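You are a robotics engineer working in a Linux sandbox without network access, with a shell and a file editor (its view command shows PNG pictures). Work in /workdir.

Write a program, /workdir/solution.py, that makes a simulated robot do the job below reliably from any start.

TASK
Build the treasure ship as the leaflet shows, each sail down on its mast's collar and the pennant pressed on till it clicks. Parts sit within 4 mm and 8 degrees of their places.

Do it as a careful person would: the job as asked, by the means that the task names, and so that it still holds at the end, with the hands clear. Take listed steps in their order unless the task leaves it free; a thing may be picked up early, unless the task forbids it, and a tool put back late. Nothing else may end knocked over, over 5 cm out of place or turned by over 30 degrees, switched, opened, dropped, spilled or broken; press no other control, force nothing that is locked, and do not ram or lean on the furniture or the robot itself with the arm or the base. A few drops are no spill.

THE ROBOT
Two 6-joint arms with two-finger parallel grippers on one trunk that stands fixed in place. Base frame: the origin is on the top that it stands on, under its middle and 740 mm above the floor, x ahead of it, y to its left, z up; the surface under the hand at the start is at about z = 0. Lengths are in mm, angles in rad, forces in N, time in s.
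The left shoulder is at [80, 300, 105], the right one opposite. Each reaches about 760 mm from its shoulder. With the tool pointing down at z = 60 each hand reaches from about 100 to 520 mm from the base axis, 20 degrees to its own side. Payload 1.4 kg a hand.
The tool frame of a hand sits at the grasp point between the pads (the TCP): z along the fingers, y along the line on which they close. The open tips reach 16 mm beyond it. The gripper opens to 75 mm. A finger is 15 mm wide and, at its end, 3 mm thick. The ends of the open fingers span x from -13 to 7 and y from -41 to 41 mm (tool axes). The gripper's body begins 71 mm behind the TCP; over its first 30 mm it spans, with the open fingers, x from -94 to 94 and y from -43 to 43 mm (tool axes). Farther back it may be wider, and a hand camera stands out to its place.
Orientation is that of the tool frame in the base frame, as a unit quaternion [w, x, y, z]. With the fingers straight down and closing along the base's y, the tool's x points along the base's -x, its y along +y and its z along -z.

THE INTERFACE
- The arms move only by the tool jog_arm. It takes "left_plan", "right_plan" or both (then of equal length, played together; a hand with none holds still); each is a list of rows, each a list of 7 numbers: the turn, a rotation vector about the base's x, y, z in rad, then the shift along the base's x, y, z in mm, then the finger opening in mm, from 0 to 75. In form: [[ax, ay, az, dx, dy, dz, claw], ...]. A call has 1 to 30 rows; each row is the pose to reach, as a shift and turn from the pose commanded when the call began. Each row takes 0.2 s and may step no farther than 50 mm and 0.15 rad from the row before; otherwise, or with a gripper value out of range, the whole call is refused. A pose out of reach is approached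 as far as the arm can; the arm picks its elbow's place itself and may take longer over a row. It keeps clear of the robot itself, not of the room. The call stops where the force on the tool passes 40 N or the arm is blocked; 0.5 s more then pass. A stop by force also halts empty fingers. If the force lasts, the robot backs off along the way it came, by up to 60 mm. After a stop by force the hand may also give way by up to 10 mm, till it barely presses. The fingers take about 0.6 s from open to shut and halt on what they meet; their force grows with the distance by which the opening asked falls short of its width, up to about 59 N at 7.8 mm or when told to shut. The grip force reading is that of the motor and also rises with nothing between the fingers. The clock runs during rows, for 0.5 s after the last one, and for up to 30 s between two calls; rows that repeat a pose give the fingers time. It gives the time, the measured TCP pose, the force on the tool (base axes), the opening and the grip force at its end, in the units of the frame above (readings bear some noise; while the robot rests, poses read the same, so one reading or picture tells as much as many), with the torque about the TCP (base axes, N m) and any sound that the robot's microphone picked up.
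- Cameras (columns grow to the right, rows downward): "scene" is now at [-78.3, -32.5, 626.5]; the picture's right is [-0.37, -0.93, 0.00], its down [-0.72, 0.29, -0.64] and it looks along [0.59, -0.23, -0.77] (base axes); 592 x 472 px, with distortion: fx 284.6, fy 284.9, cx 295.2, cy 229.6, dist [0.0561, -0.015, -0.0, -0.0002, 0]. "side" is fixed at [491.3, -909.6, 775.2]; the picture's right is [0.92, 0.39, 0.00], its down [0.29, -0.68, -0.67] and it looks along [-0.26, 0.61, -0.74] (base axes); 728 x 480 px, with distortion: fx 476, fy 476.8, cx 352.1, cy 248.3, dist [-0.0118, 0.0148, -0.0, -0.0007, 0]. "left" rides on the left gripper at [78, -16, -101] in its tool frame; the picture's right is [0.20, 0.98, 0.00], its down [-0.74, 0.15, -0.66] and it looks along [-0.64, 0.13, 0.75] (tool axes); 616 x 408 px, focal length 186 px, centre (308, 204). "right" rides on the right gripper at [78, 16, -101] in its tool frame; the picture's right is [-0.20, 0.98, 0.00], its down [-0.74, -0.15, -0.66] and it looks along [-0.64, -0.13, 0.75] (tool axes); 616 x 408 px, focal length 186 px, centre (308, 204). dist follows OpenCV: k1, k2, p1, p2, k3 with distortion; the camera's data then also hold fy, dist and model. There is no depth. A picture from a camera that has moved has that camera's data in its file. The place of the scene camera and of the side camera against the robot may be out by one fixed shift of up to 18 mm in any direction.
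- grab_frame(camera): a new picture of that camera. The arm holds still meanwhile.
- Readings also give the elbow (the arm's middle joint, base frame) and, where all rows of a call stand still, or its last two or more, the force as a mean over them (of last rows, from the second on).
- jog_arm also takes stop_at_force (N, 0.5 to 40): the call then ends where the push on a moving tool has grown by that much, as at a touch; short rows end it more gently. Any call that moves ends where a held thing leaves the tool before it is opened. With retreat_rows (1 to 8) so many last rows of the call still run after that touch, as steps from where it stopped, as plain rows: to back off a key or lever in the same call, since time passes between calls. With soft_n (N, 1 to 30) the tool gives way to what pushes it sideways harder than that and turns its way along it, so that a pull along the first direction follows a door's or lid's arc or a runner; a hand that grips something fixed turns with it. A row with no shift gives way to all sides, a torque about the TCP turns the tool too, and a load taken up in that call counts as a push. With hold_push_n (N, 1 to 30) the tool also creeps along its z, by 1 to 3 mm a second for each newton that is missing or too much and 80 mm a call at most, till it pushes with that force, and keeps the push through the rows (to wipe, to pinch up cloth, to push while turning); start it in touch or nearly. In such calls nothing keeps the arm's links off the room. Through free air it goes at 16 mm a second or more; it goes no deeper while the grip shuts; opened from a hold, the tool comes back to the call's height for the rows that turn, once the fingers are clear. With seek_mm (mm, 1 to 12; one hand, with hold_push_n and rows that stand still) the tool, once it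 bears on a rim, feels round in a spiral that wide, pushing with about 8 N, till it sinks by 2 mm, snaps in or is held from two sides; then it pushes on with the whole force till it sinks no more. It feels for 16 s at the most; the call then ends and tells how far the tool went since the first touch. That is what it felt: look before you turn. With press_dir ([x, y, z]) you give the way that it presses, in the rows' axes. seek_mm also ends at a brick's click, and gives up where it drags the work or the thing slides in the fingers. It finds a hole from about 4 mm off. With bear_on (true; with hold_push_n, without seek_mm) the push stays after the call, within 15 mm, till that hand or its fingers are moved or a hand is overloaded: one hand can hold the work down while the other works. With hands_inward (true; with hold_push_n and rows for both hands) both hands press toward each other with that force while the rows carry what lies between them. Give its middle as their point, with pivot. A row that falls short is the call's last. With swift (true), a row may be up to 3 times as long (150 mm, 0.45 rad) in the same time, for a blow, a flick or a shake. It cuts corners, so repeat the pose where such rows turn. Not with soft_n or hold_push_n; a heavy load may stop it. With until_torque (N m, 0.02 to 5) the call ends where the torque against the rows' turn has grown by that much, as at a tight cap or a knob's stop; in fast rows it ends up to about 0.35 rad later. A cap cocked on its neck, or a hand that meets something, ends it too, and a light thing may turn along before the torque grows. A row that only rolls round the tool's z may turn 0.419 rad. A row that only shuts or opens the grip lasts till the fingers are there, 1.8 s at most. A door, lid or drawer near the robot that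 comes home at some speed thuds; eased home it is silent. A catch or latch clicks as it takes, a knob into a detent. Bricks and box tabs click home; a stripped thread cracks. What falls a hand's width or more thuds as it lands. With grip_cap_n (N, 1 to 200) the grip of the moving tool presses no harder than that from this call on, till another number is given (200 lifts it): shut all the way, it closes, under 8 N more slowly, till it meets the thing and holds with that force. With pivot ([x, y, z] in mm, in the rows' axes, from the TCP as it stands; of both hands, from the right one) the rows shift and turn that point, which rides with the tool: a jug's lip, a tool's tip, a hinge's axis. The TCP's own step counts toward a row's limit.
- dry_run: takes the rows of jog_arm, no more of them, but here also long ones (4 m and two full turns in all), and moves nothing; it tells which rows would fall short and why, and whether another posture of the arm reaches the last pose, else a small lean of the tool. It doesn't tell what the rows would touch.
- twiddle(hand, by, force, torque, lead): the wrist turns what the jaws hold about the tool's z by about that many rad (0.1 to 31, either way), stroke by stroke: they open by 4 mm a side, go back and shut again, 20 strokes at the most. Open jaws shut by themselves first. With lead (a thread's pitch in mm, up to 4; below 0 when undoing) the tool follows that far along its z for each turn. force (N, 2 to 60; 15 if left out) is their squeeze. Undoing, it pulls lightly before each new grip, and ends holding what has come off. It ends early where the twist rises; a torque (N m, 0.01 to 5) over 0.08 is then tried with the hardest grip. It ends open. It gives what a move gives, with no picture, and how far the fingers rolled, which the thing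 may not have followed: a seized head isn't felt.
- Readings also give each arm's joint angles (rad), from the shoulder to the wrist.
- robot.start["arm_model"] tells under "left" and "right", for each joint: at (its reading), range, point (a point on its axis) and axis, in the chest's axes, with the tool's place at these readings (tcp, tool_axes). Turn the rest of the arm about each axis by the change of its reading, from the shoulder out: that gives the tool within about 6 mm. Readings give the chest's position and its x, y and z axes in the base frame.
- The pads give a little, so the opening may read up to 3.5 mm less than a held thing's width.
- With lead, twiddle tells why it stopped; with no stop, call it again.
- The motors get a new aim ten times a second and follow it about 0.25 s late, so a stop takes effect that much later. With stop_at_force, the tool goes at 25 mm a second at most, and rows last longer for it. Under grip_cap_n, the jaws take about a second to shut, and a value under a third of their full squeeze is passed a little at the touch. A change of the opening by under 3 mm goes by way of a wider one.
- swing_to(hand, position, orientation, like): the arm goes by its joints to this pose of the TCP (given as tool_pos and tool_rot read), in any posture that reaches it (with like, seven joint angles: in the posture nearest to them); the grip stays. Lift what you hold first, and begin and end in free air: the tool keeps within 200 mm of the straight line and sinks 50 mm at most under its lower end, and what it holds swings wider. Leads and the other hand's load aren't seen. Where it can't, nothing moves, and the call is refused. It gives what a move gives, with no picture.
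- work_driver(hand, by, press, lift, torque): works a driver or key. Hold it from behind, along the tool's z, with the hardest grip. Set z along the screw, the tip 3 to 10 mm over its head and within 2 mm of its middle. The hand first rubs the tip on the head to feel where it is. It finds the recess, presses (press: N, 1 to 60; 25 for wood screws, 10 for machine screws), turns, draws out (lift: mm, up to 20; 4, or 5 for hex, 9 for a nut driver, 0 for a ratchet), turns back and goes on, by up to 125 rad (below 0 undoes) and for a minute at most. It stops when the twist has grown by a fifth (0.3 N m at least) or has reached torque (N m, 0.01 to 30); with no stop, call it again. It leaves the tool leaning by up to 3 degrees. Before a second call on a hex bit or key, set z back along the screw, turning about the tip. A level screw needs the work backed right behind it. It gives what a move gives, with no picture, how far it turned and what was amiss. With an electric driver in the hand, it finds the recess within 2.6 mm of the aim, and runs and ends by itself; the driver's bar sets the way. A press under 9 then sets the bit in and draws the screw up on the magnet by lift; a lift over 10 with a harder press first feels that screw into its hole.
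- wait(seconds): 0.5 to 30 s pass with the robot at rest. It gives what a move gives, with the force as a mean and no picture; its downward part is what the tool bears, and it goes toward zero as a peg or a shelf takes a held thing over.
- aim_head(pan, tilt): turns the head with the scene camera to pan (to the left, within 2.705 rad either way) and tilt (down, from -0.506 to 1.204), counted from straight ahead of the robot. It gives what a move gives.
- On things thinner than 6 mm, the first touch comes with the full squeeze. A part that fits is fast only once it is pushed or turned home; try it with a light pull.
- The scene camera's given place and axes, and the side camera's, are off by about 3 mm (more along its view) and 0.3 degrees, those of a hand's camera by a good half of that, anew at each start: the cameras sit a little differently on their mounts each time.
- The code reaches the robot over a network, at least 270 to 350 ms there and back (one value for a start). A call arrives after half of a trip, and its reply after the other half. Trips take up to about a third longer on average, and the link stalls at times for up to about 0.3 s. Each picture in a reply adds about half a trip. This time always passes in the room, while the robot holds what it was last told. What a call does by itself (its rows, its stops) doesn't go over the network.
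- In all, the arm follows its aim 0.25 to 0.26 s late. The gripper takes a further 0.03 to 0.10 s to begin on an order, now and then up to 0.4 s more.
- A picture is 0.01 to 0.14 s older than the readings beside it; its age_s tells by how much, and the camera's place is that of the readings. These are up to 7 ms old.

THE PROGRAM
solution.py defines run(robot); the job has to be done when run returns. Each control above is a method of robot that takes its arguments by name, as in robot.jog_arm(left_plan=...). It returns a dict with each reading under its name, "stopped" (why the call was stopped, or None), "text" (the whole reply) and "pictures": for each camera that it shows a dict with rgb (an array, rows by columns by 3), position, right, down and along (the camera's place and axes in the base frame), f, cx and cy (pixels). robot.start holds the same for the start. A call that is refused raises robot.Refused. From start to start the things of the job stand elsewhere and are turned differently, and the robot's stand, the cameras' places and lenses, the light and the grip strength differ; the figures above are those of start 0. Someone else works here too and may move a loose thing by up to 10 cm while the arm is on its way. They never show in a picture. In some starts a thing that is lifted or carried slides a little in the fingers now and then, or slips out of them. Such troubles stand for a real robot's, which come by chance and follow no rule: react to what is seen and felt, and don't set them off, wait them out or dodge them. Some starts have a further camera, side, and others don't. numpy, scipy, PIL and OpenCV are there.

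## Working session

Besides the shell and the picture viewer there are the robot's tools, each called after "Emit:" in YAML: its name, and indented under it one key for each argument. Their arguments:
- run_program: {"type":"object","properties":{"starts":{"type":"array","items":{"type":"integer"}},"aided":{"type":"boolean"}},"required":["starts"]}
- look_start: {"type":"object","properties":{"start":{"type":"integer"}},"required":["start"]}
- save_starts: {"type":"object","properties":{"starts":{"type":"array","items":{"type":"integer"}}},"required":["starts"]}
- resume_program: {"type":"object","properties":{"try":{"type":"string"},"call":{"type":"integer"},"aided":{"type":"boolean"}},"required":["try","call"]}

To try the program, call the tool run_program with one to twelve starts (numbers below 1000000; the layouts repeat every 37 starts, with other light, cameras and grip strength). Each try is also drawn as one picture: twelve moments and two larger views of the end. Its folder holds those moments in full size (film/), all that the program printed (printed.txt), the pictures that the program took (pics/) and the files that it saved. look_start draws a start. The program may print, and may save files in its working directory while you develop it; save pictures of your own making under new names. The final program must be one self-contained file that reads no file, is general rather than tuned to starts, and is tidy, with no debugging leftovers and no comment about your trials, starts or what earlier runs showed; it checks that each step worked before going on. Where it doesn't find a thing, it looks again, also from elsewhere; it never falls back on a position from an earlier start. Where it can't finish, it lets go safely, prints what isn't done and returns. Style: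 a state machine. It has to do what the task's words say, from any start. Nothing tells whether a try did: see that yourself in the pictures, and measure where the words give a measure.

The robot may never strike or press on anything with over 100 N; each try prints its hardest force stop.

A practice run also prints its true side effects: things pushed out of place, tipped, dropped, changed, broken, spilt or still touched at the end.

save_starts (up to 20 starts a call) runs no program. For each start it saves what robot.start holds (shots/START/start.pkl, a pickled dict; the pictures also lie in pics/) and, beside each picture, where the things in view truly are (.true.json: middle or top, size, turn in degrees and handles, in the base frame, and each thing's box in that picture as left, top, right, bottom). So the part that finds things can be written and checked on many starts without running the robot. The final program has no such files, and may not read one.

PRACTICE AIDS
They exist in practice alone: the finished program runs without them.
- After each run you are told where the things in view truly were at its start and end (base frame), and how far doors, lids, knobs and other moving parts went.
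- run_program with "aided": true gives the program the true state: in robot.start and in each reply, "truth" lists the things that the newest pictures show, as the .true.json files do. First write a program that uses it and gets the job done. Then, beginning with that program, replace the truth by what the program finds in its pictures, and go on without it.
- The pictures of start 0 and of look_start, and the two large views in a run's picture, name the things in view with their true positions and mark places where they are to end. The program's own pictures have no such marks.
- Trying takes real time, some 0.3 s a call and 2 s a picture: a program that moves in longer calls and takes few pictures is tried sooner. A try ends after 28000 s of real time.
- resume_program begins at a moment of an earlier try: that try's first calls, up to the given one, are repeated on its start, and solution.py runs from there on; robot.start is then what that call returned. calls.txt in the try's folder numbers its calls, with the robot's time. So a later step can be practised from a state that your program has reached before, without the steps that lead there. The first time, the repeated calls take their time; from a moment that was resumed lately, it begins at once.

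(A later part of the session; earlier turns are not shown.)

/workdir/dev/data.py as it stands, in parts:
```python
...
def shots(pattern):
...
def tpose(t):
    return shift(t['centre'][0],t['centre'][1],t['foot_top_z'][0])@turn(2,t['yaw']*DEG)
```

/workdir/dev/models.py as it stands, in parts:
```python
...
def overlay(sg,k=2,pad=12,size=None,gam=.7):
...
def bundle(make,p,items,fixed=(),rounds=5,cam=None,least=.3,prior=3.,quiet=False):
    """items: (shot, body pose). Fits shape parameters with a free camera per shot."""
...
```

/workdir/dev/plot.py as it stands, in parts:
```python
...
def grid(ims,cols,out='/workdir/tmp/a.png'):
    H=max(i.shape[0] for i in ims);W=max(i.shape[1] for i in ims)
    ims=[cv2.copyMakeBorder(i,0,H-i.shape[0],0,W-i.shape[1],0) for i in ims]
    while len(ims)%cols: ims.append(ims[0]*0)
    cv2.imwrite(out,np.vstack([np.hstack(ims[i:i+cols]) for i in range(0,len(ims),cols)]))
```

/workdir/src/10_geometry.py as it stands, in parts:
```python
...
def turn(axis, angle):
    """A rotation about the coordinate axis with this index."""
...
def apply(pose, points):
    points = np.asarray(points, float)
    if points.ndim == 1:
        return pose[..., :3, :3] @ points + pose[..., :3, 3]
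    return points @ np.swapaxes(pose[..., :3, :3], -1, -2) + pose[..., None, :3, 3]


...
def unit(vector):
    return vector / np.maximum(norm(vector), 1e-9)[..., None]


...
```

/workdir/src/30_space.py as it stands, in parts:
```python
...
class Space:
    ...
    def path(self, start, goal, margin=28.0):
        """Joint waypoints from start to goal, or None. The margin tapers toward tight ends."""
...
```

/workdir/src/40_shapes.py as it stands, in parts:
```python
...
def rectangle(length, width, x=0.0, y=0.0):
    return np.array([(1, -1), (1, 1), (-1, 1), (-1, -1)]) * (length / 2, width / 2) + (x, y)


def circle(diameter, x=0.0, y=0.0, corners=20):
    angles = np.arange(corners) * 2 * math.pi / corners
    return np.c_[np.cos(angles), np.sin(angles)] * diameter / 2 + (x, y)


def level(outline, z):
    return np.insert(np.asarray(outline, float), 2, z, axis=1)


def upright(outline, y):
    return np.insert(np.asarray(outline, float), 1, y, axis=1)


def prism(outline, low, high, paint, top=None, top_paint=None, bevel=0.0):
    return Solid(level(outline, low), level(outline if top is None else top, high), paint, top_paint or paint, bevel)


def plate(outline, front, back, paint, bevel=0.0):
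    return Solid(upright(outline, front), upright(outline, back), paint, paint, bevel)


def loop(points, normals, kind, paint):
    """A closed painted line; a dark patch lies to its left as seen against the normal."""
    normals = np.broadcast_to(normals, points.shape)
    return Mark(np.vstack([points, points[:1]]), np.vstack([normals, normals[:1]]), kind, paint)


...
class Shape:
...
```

View /workdir/tmp/a.png

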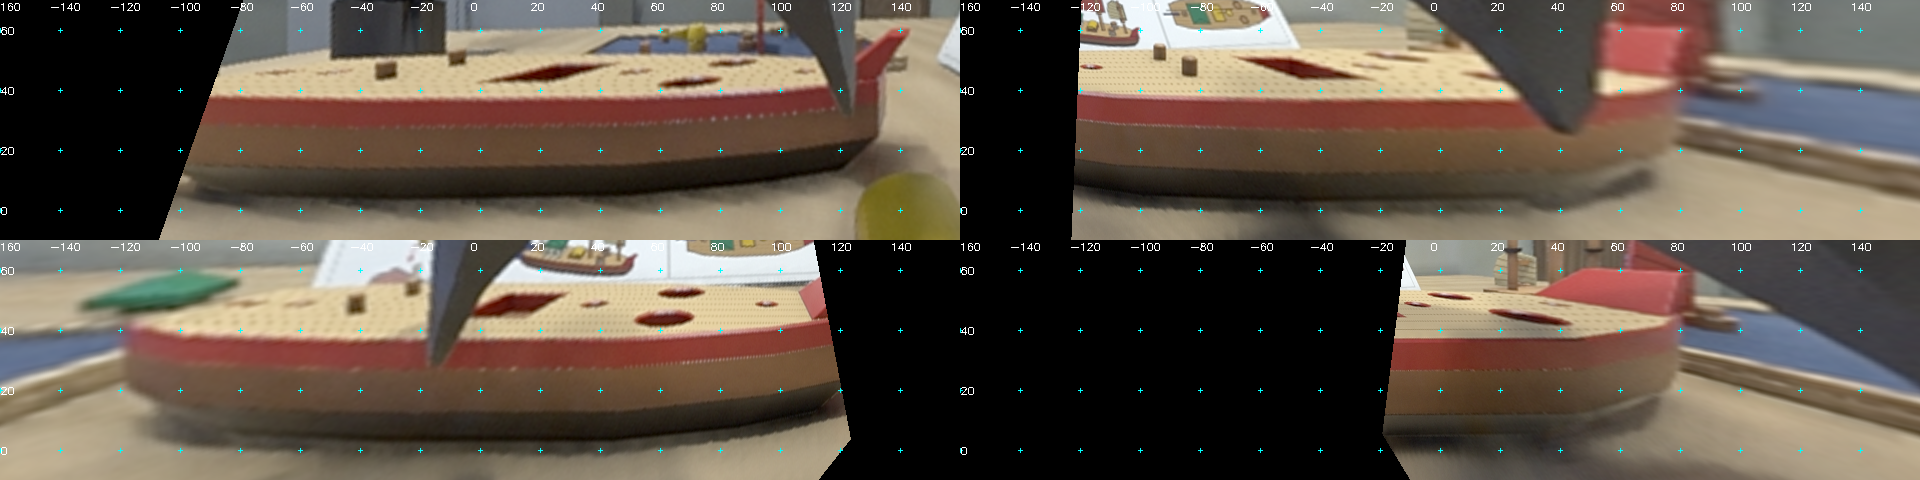

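View /workdir/tmp/b.png

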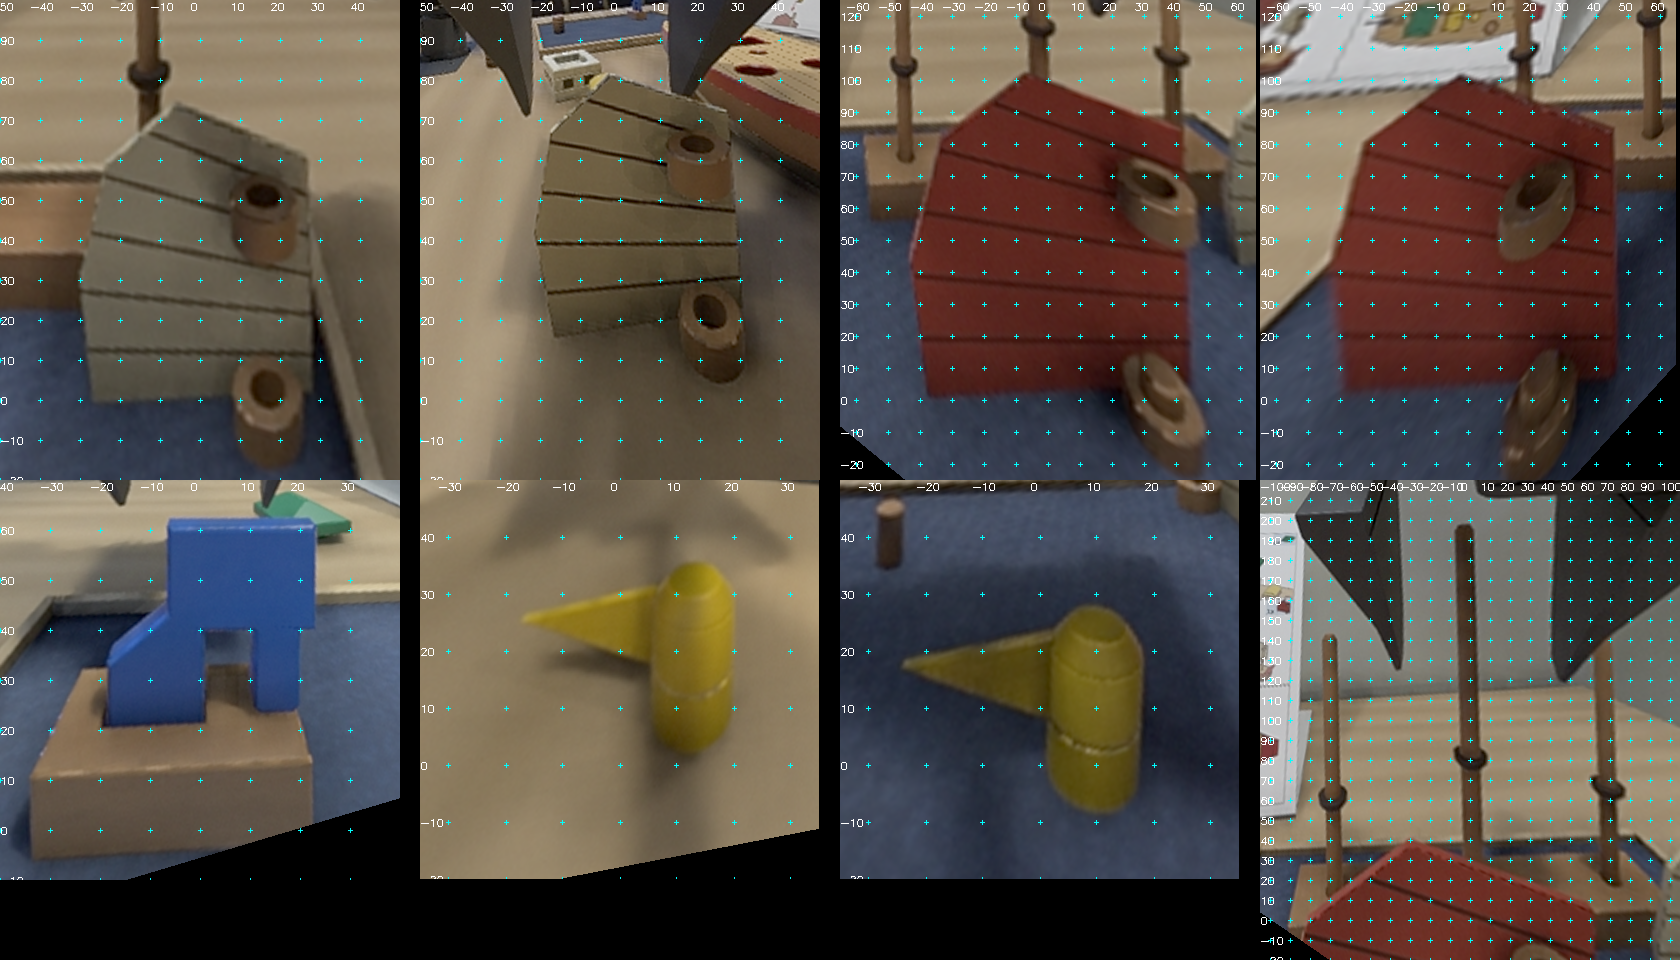

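```bash
cd /workdir; cat > dev/pm.py <<'E'
from models import *
def hull(p):
    half=[(-141,p['w0']),(p['x1'],p['w1']),(p['x2'],43),(p['x3'],p['w3']),(p['x4'],p['w4']),(p['x5'],p['w5'])]
    out=np.array([(x,-y) for x,y in half]+half[::-1]);D=p['D']
    low=out*(p['sx'],p['sy'])+(p['ox'],0)
    S=[prism(low,0,p['za'],'any',top=out),prism(out,p['za'],p['zb'],'brown'),prism(out,p['zb'],D,'red',top_paint='deck')]
    S.append(prism([(p['xb'],-p['wb']),(p['x5'],-p['w5']),(p['x5'],p['w5']),(p['xb'],p['wb'])],D,58,'red',top=[(p['xt'],-p['wt']),(141,-p['wt2']),(141,p['wt2']),(p['xt'],p['wt'])]))
    for s in(1,-1): S.append(prism(circle(p['dp'],p['xp'],s*p['yp'],12),D,D+p['hp'],'wood',bevel=.6))
    H=[rectangle(p['sl'],p['sw'],p['xs']),circle(p['dm'],p['xm']),rectangle(p['cl'],p['cw'],p['xc']),circle(p['dM'],p['xM']),circle(p['db'],p['xbar'],p['ybar']),circle(p['db'],p['xbar'],-p['ybar']),circle(p['dm'],p['xf'])]
    return Shape(S,[loop(level(h,D),Z,DARK_INSIDE,'deck') for h in H]+[Mark(level([(p['xb'],p['wb']),(p['xb'],-p['wb'])],D),Z,DARK_INSIDE,'deck')],2.)
def sail(p,W,T,H,paint):
    out=np.array([(W,0),(W,p['zf']),(p['xp'],H),(p['xs'],p['zs']),(-W,p['zb']),(p['xl'],0)]);y0=T-p['th']
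    S=[plate(out,y0,T,paint,p['bev'])]
    M=[]
    for a,b in((0,p['hr']),(p['zr'],p['zr']+p['hr2'])):
        S.append(prism(circle(p['do'],p['xr'],p['yr']),a,b,'wood',bevel=p['bevr']))
        M.append(loop(level(circle(p['di'],p['xr'],p['yr']),b),Z,BORDER,'any'))
    for i in range(5):
        ln=[(W-1,p['a0']+i*p['a1']),(-W*(.85,.92,.85,.72,.3)[i],0)]
        ln[1]=(ln[1][0],ln[0][1]+(ln[0][0]-ln[1][0])/50*p['b%d'%i])
        M+=[Mark(upright(ln,y0),-Y,DARK_LINE,paint),Mark(upright(ln,T),Y,DARK_LINE,paint)]
    return Shape(S,M)
def rudder(p):
    t=p['th']/2
    return Shape([plate([(p['xh'],p['zh']),(21.5,p['zh']),(21.5,56),(p['xh'],56)],-t,t,'blue',p['bev']),
      plate([(p['t0'],p['zt']),(p['t1'],p['zt']),(p['t1'],p['zh']),(p['t0'],p['zh'])],-p['tt'],p['tt'],'blue',p['bev']),
      plate([(-21.5,0),(p['xb'],0),(p['xb'],p['z2']),(p['xh'],p['z2']),(-21.5,p['z1'])],-t,t,'blue',p['bev']),
      prism(rectangle(p['sl'],p['sw'],p['sx']),0,p['sh'],'wood',bevel=.6)])
def pennant(p):
    c=circle(p['d'],p['xc'])
    return Shape([prism(c,0,p['z1'],'yellow',bevel=p['bev']),prism(c,p['z1'],26,'yellow',top=circle(p['d2'],p['xc']),bevel=p['bev']),
       plate([(6,p['f0']),(6,p['f1']),(-21,p['ft'])],-p['th']/2,p['th']/2,'yellow')],pitch=1.)
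def mast(p,H):
    c=circle(p['d'])
    return Shape([prism(c,0,p['z1'],'wood'),prism(c,p['z1'],H,'wood',top=circle(p['d2']),bevel=.5),prism(circle(p['dc']),p['c0'],p['c1'],'dark',bevel=.6)])
def rack(p):
    S=[prism(rectangle(p['rl'],p['rw']),0,p['rh'],'wood',bevel=.6)]
    for x,H,k in((-70,146,'s'),(0,200,'t'),(70,146,'s')):
        c=circle(p['d'+k],x)
        S+=[prism(c,0,H-p['z1'+k],'wood'),prism(c,H-p['z1'+k],H,'wood',top=circle(p['d2'+k],x),bevel=.5),prism(circle(p['dc'+k],x),p['c0'+k],p['c1'+k],'dark',bevel=.6)]
    return Shape(S)
def cabin(p):
    M=[loop(level(rectangle(p['il'],p['iw']),28),Z,BORDER,'white')]
    for k in range(4):
        R=turn(2,k*math.pi/2)
        for c in((-p['ys'],p['ys']) if k%2==0 else (-p['yl'],0,p['yl'])):
            M.append(loop(apply(R,upright(rectangle(p['ww'],p['wh'],c,p['wz']),-26 if k%2==0 else -21)),apply(R,-Y),DARK_INSIDE,'white'))
    return Shape([prism(rectangle(42,52),0,28,'white',bevel=p['bev'])],M)
def roof(p):
    r=rectangle(48,56)
    return Shape([prism(rectangle(p['pl'],p['pw']),0,p['z0'],'green'),prism(r,p['z0'],p['z1'],'green',bevel=p['bev']),prism(r,p['z1'],26,'green',top=rectangle(p['rw'],p['rl']),bevel=p['bev'])])
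def chest(p):
    return Shape([prism(rectangle(28,40),0,p['z'],'brown',bevel=p['bev']),plate([(14,p['z']),(p['x1'],p['z1']),(p['x2'],p['z2']),(-p['x2'],p['z2']),(-p['x1'],p['z1']),(-14,p['z'])],-20,20,'yellow',p['bev2'])])
def barrel(p):
    c=circle(p['d'])
    return Shape([prism(c,0,30,'wood',bevel=p['bev'])],[loop(level(c,p['zc']+(i-1.5)*p['dz']),level(unit(c),0),DARK_LINE,'wood') for i in range(4)])
MOD={'hull':(hull,dict(w0=26.97,x1=-105.43,w1=37.87,x2=-44.40,x3=46.54,w3=41.79,x4=96.59,w4=30.66,x5=129.74,w5=16.67,D=38,sx=.95,sy=0.8,ox=-1,za=12,zb=28,xb=115.49,wb=23.01,xt=134.18,wt=14.35,wt2=14.21,dp=5.97,xp=-68.59,yp=14.31,hp=7.27,sl=11.98,sw=7.93,xs=-128.70,dm=9.98,xm=-106.23,cl=30.78,cw=43.05,xc=-12.61,dM=12.12,xM=22.03,db=23.06,xbar=56.52,ybar=20.31,xf=97.08)),
'small sail':(lambda p:sail(p,29.5,9.5,74,'canvas'),dict(zf=62,xp=-5,xs=-23.5,zs=59,zb=31,xl=-26,th=3,bev=.5,bevr=.6,hr=10,hr2=10,zr=49,do=17,di=10,xr=18,yr=-1,a0=11,a1=10,b0=1,b1=5,b2=10,b3=14,b4=19)),
'large sail':(lambda p:sail(p,45,10.5,100,'red'),dict(zf=84,xp=-7,xs=-36,zs=80,zb=42,xl=-39.5,th=3,bev=.5,bevr=.6,hr=10,hr2=10,zr=69,do=19,di=12,xr=27,yr=-1,a0=15,a1=13.5,b0=1,b1=4.6,b2=8.6,b3=12.5,b4=17)),
'rudder':(rudder,dict(th=6,xh=-7,zh=36,t0=9.5,t1=18.5,zt=21,tt=2.5,xb=-1,z1=30,z2=40,bev=.6,sl=52,sw=20,sx=-7,sh=17)),
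'pennant':(pennant,dict(d=15,xc=13,z1=22,d2=9,bev=.5,f0=11,f1=25,ft=19,th=2)),
'tall mast':(rack,dict(rl=190,rw=30,rh=18,ds=8,dt=10,z1s=3,z1t=3,d2s=5,d2t=7,dcs=14,dct=16,c0s=60,c1s=64,c0t=80,c1t=84)),
'ship cabin':(cabin,dict(il=29,iw=39,ys=9,yl=12.5,ww=9,wh=9,wz=14,bev=.6)),
'roof':(roof,dict(pl=26,pw=36,z0=6,z1=12,rw=1,rl=22,bev=.6)),
'chest':(chest,dict(z=20,x1=10,z1=26,x2=4,z2=29,bev=.6,bev2=.6)),
'barrel':(barrel,dict(d=20,bev=.8,zc=15,dz=6.5))}
E
cat > tmp/t.py <<'E'
import sys; sys.path.insert(0,'/workdir/dev')
from pm import *
S=shots('010*');C2=pickle.load(open('tmp/C2.pkl','rb'));ims=[];P={};C3={}
for nm,(mk,p0) in MOD.items():
    if nm=='hull': it=[({**s,'C2':C2[s['run'],s['i']]},tpose([t for t in s['truth'] if 'hull' in t['name']][0])) for s in S if (s['run'],s['i']) in C2]
    else: it=[(s,tpose(s['t'])) for s in S if s['what']==nm]
    print(nm);p,SG=bundle(mk,p0,it,rounds=8);P[nm]=p
    C3[nm]=[(sg.shot['run'],sg.shot['i'],sg.view.node.pose,sg.thing.pose,sg.quality) for sg in SG]
    if nm!='hull': ims+=[overlay(sg,size=320,pad=5) for sg in SG[1::3][:3]]
pickle.dump((P,C3),open('tmp/P.pkl','wb'))
grid(ims,6)
E
python3 tmp/t.py
```

```text
hull
w0=27.15,x1=-105.97,w1=37.88,x2=-44.60,x3=45.25,w3=41.69,x4=95.45,w4=30.46,x5=131.43,w5=15.01,D=38.63,sx=0.92,sy=0.75,ox=-3.48,za=13.27,zb=27.73,xb=111.69,wb=23.17,xt=135.07,wt=14.36,wt2=13.64,dp=6.02,xp=-69.09,yp=14.29,hp=7.36,sl=11.92,sw=7.96,xs=-128.70,dm=9.95,xm=-106.45,cl=30.60,cw=43.03,xc=-13.40,dM=12.07,xM=21.03,db=22.92,xbar=55.28,ybar=20.25,xf=95.55
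sd>.3: ['x1', 'x2', 'x4', 'x5', 'w5', 'ox', 'xt', 'wt']
[0.79 0.78 0.71 0.75 0.71 0.69 0.73 0.7  0.83 0.8  0.74 0.72 0.75 0.73 0.66 0.75 0.76 0.75 0.81 0.75 0.83 0.83 0.81 0.68 0.79 0.76 0.83 0.8  0.84 0.85 0.76 0.79 0.79 0.73 0.72 0.7  0.73 0.77 0.66
 0.69 0.65 0.9  0.87 0.78 0.75 0.8  0.79 0.81]
small sail
zf=59.20,xp=-3.97,xs=-22.79,zs=58.06,zb=29.93,xl=-26.48,th=2.69,bev=0.46,bevr=0.38,hr=9.74,hr2=9.85,zr=45.95,do=16.09,di=8.57,xr=16.44,yr=-0.87,a0=9.42,a1=10.15,b0=3.84,b1=7.89,b2=12.29,b3=17.05,b4=22.34
sd>.3: ['zs', 'zb', 'b0', 'b4']
[0.71 0.49 0.58 0.6  0.77 0.77 0.8  0.76 0.5  0.67 0.78 0.23]
large sail
zf=79.51,xp=-5.74,xs=-34.21,zs=79.43,zb=43.73,xl=-40.69,th=2.86,bev=0.99,bevr=0.02,hr=9.70,hr2=4.30,zr=71.92,do=17.15,di=10.45,xr=26.90,yr=-0.74,a0=13.20,a1=13.57,b0=3.26,b1=6.69,b2=10.61,b3=14.94,b4=19.73
sd>.3: ['zs', 'zb', 'b4']
[0.68 0.53 0.45 0.73 0.63 0.65 0.6  0.56 0.41 0.68 0.65 0.61]
rudder
th=5.85,xh=-9.32,zh=34.18,t0=8.76,t1=18.37,zt=19.48,tt=2.94,xb=-1.61,z1=28.57,z2=38.52,bev=0.73,sl=50.53,sw=22.51,sx=-6.96,sh=15.57
sd>.3: []
[0.48 0.61 0.51 0.47 0.53 0.65 0.52 0.65 0.56 0.65 0.52 0.46]
pennant
d=15.73,xc=12.19,z1=21.72,d2=10.17,bev=1.16,f0=8.96,f1=23.75,ft=16.73,th=1.88
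sd>.3: ['xc', 'bev']
[0.66 0.63 0.58 0.53 0.62 0.56 0.6  0.49 0.67 0.64]
tall mast
rl=180.34,rw=30.03,rh=18.07,ds=7.75,dt=9.53,z1s=3.00,z1t=4.44,d2s=4.01,d2t=6.37,dcs=14.47,dct=16.62,c0s=62.72,c1s=66.14,c0t=80.43,c1t=83.93
sd>.3: ['z1s', 'z1t', 'd2s', 'c0t', 'c1t']
[0.61 0.69 0.74 0.67 0.79 0.68 0.68 0.81 0.8 ]
ship cabin
il=27.67,iw=37.79,ys=8.95,yl=12.85,ww=8.71,wh=7.96,wz=15.19,bev=1.79
sd>.3: []
[0.76 0.63 0.62 0.57 0.64 0.65 0.68 0.74 0.75 0.7  0.71 0.7 ]
roof
pl=26.00,pw=36.00,z0=9.05,z1=14.73,rw=3.76,rl=29.29,bev=0.02
sd>.3: ['pl', 'pw', 'z0', 'rw', 'rl', 'bev']
[0.46 0.47 0.39 0.44 0.35 0.37 0.47 0.41]
chest
z=19.06,x1=12.19,z1=23.58,x2=5.56,z2=27.49,bev=0.02,bev2=0.06
sd>.3: []
[0.51 0.53 0.62 0.69 0.63 0.6  0.67 0.69 0.55 0.61 0.69 0.65]
barrel
d=19.66,bev=2.18,zc=15.17,dz=6.08
sd>.3: []
[0.27 0.19 0.48 0.72 0.62 0.58 0.68 0.74 0.48 0.49 0.6  0.53]
```

View /workdir/tmp/a.png

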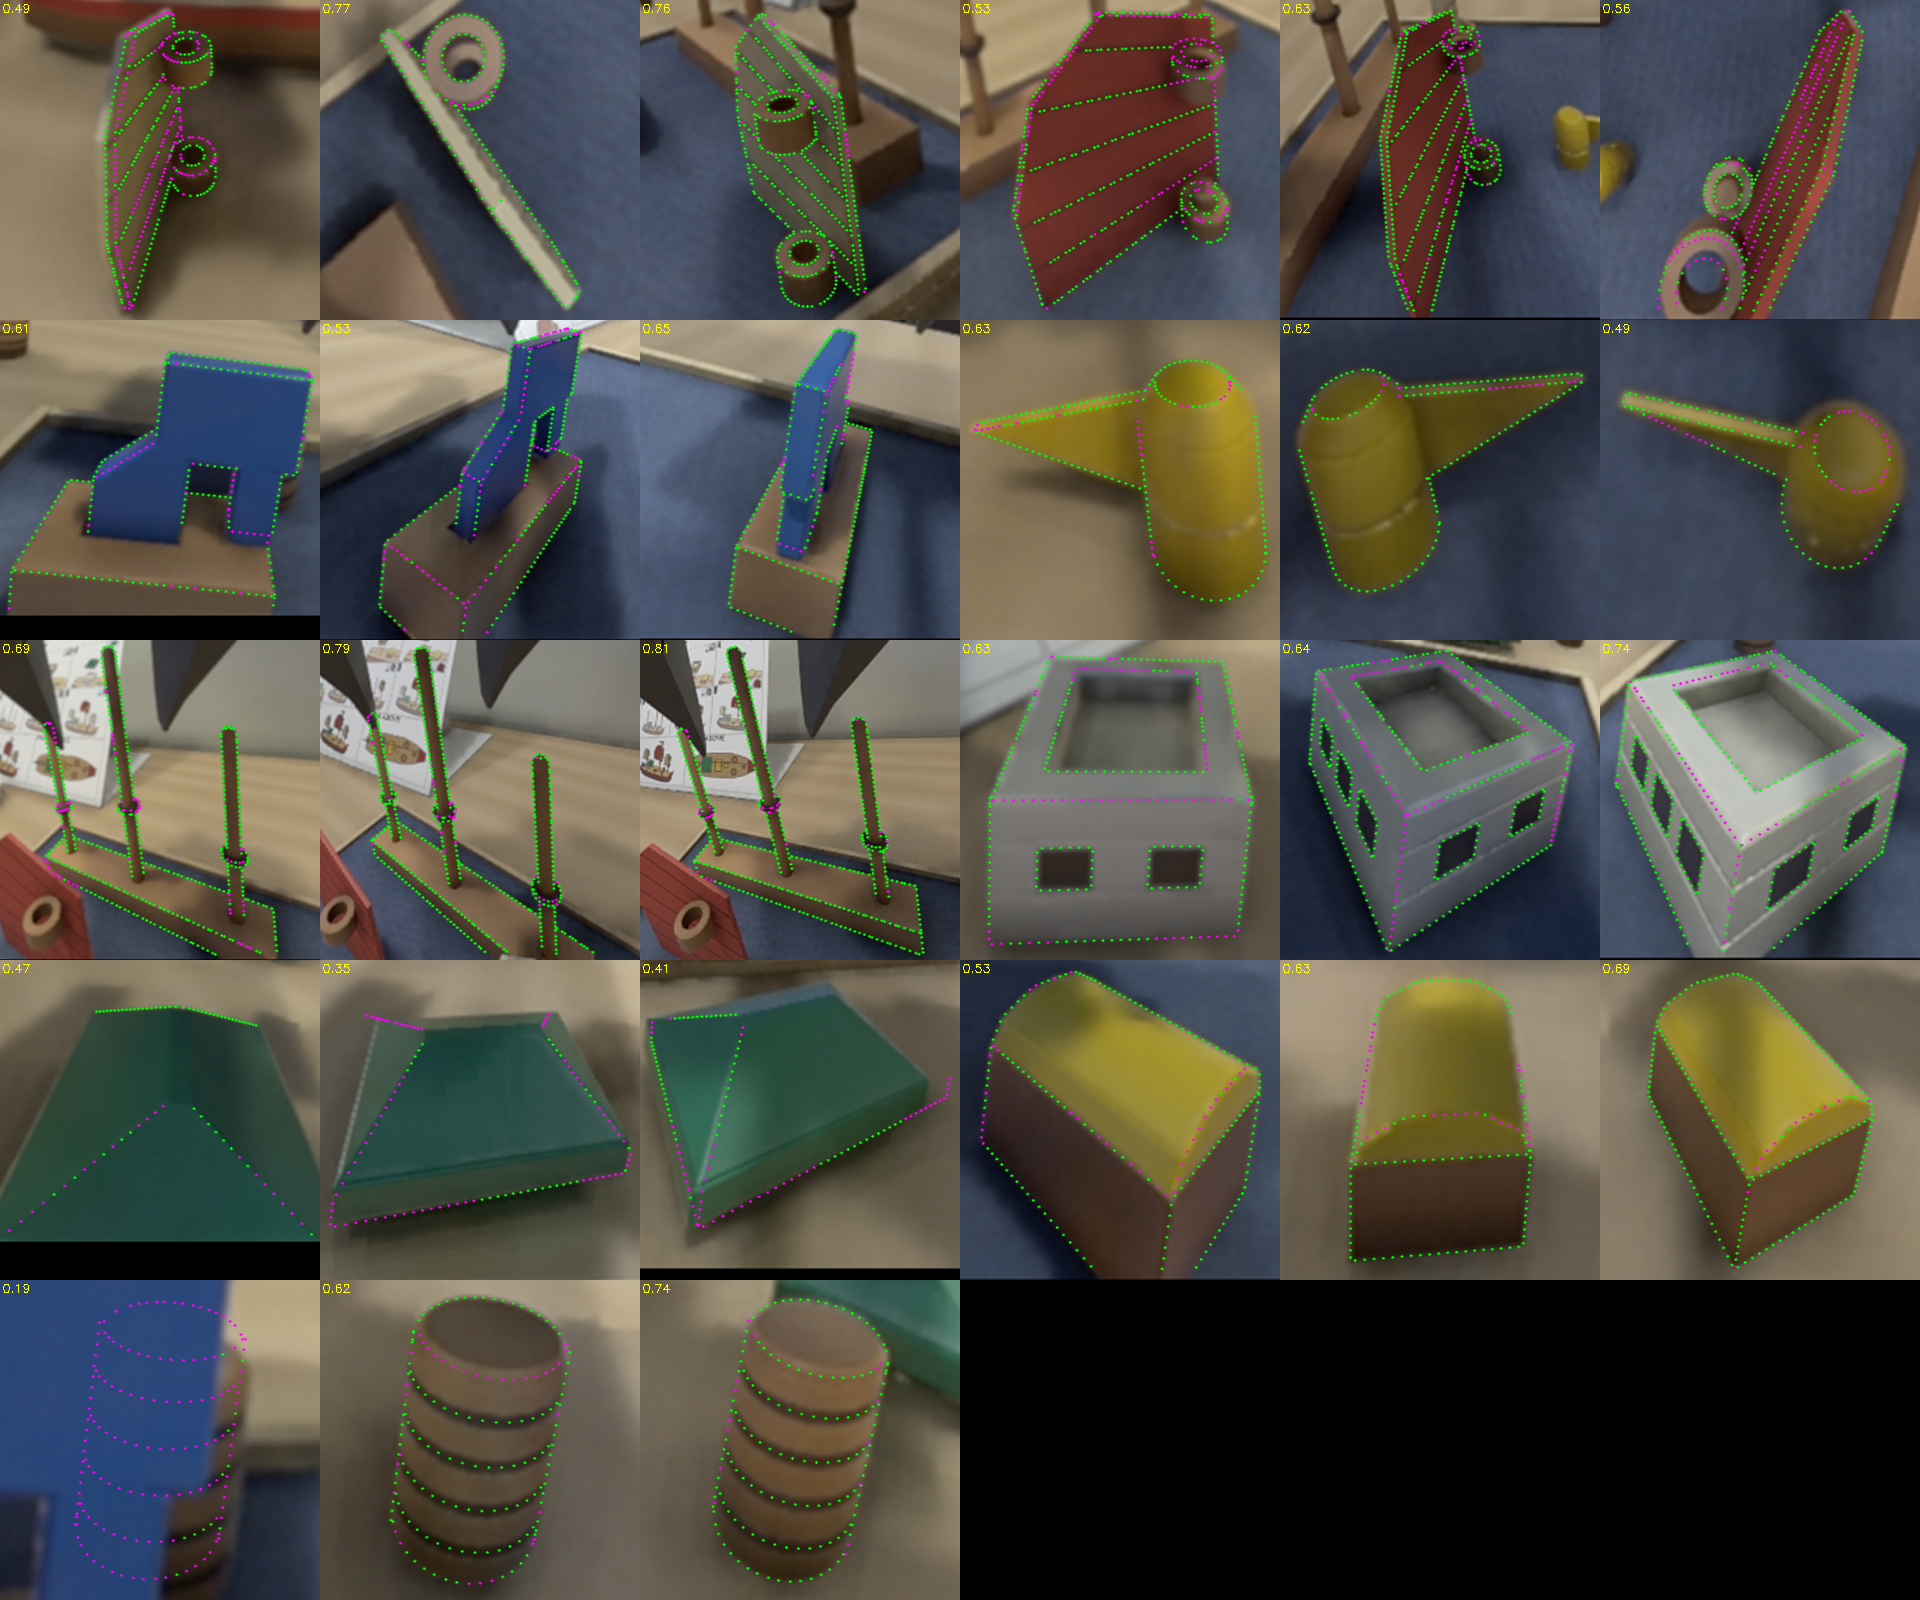

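```bash
cd /workdir; ls; wc -l src/* dev/*.py
```

```text
dev
pics
runs
shots
solution.py
src
start0
tmp
   94 src/10_geometry.py
  106 src/20_arm.py
   94 src/30_space.py
  144 src/40_shapes.py
  239 src/50_sight.py
   49 dev/data.py
   71 dev/ex.py
   10 dev/lib.py
   64 dev/models.py
   17 dev/mont.py
   61 dev/mv.py
   18 dev/plot.py
   66 dev/pm.py
 1033 total
```

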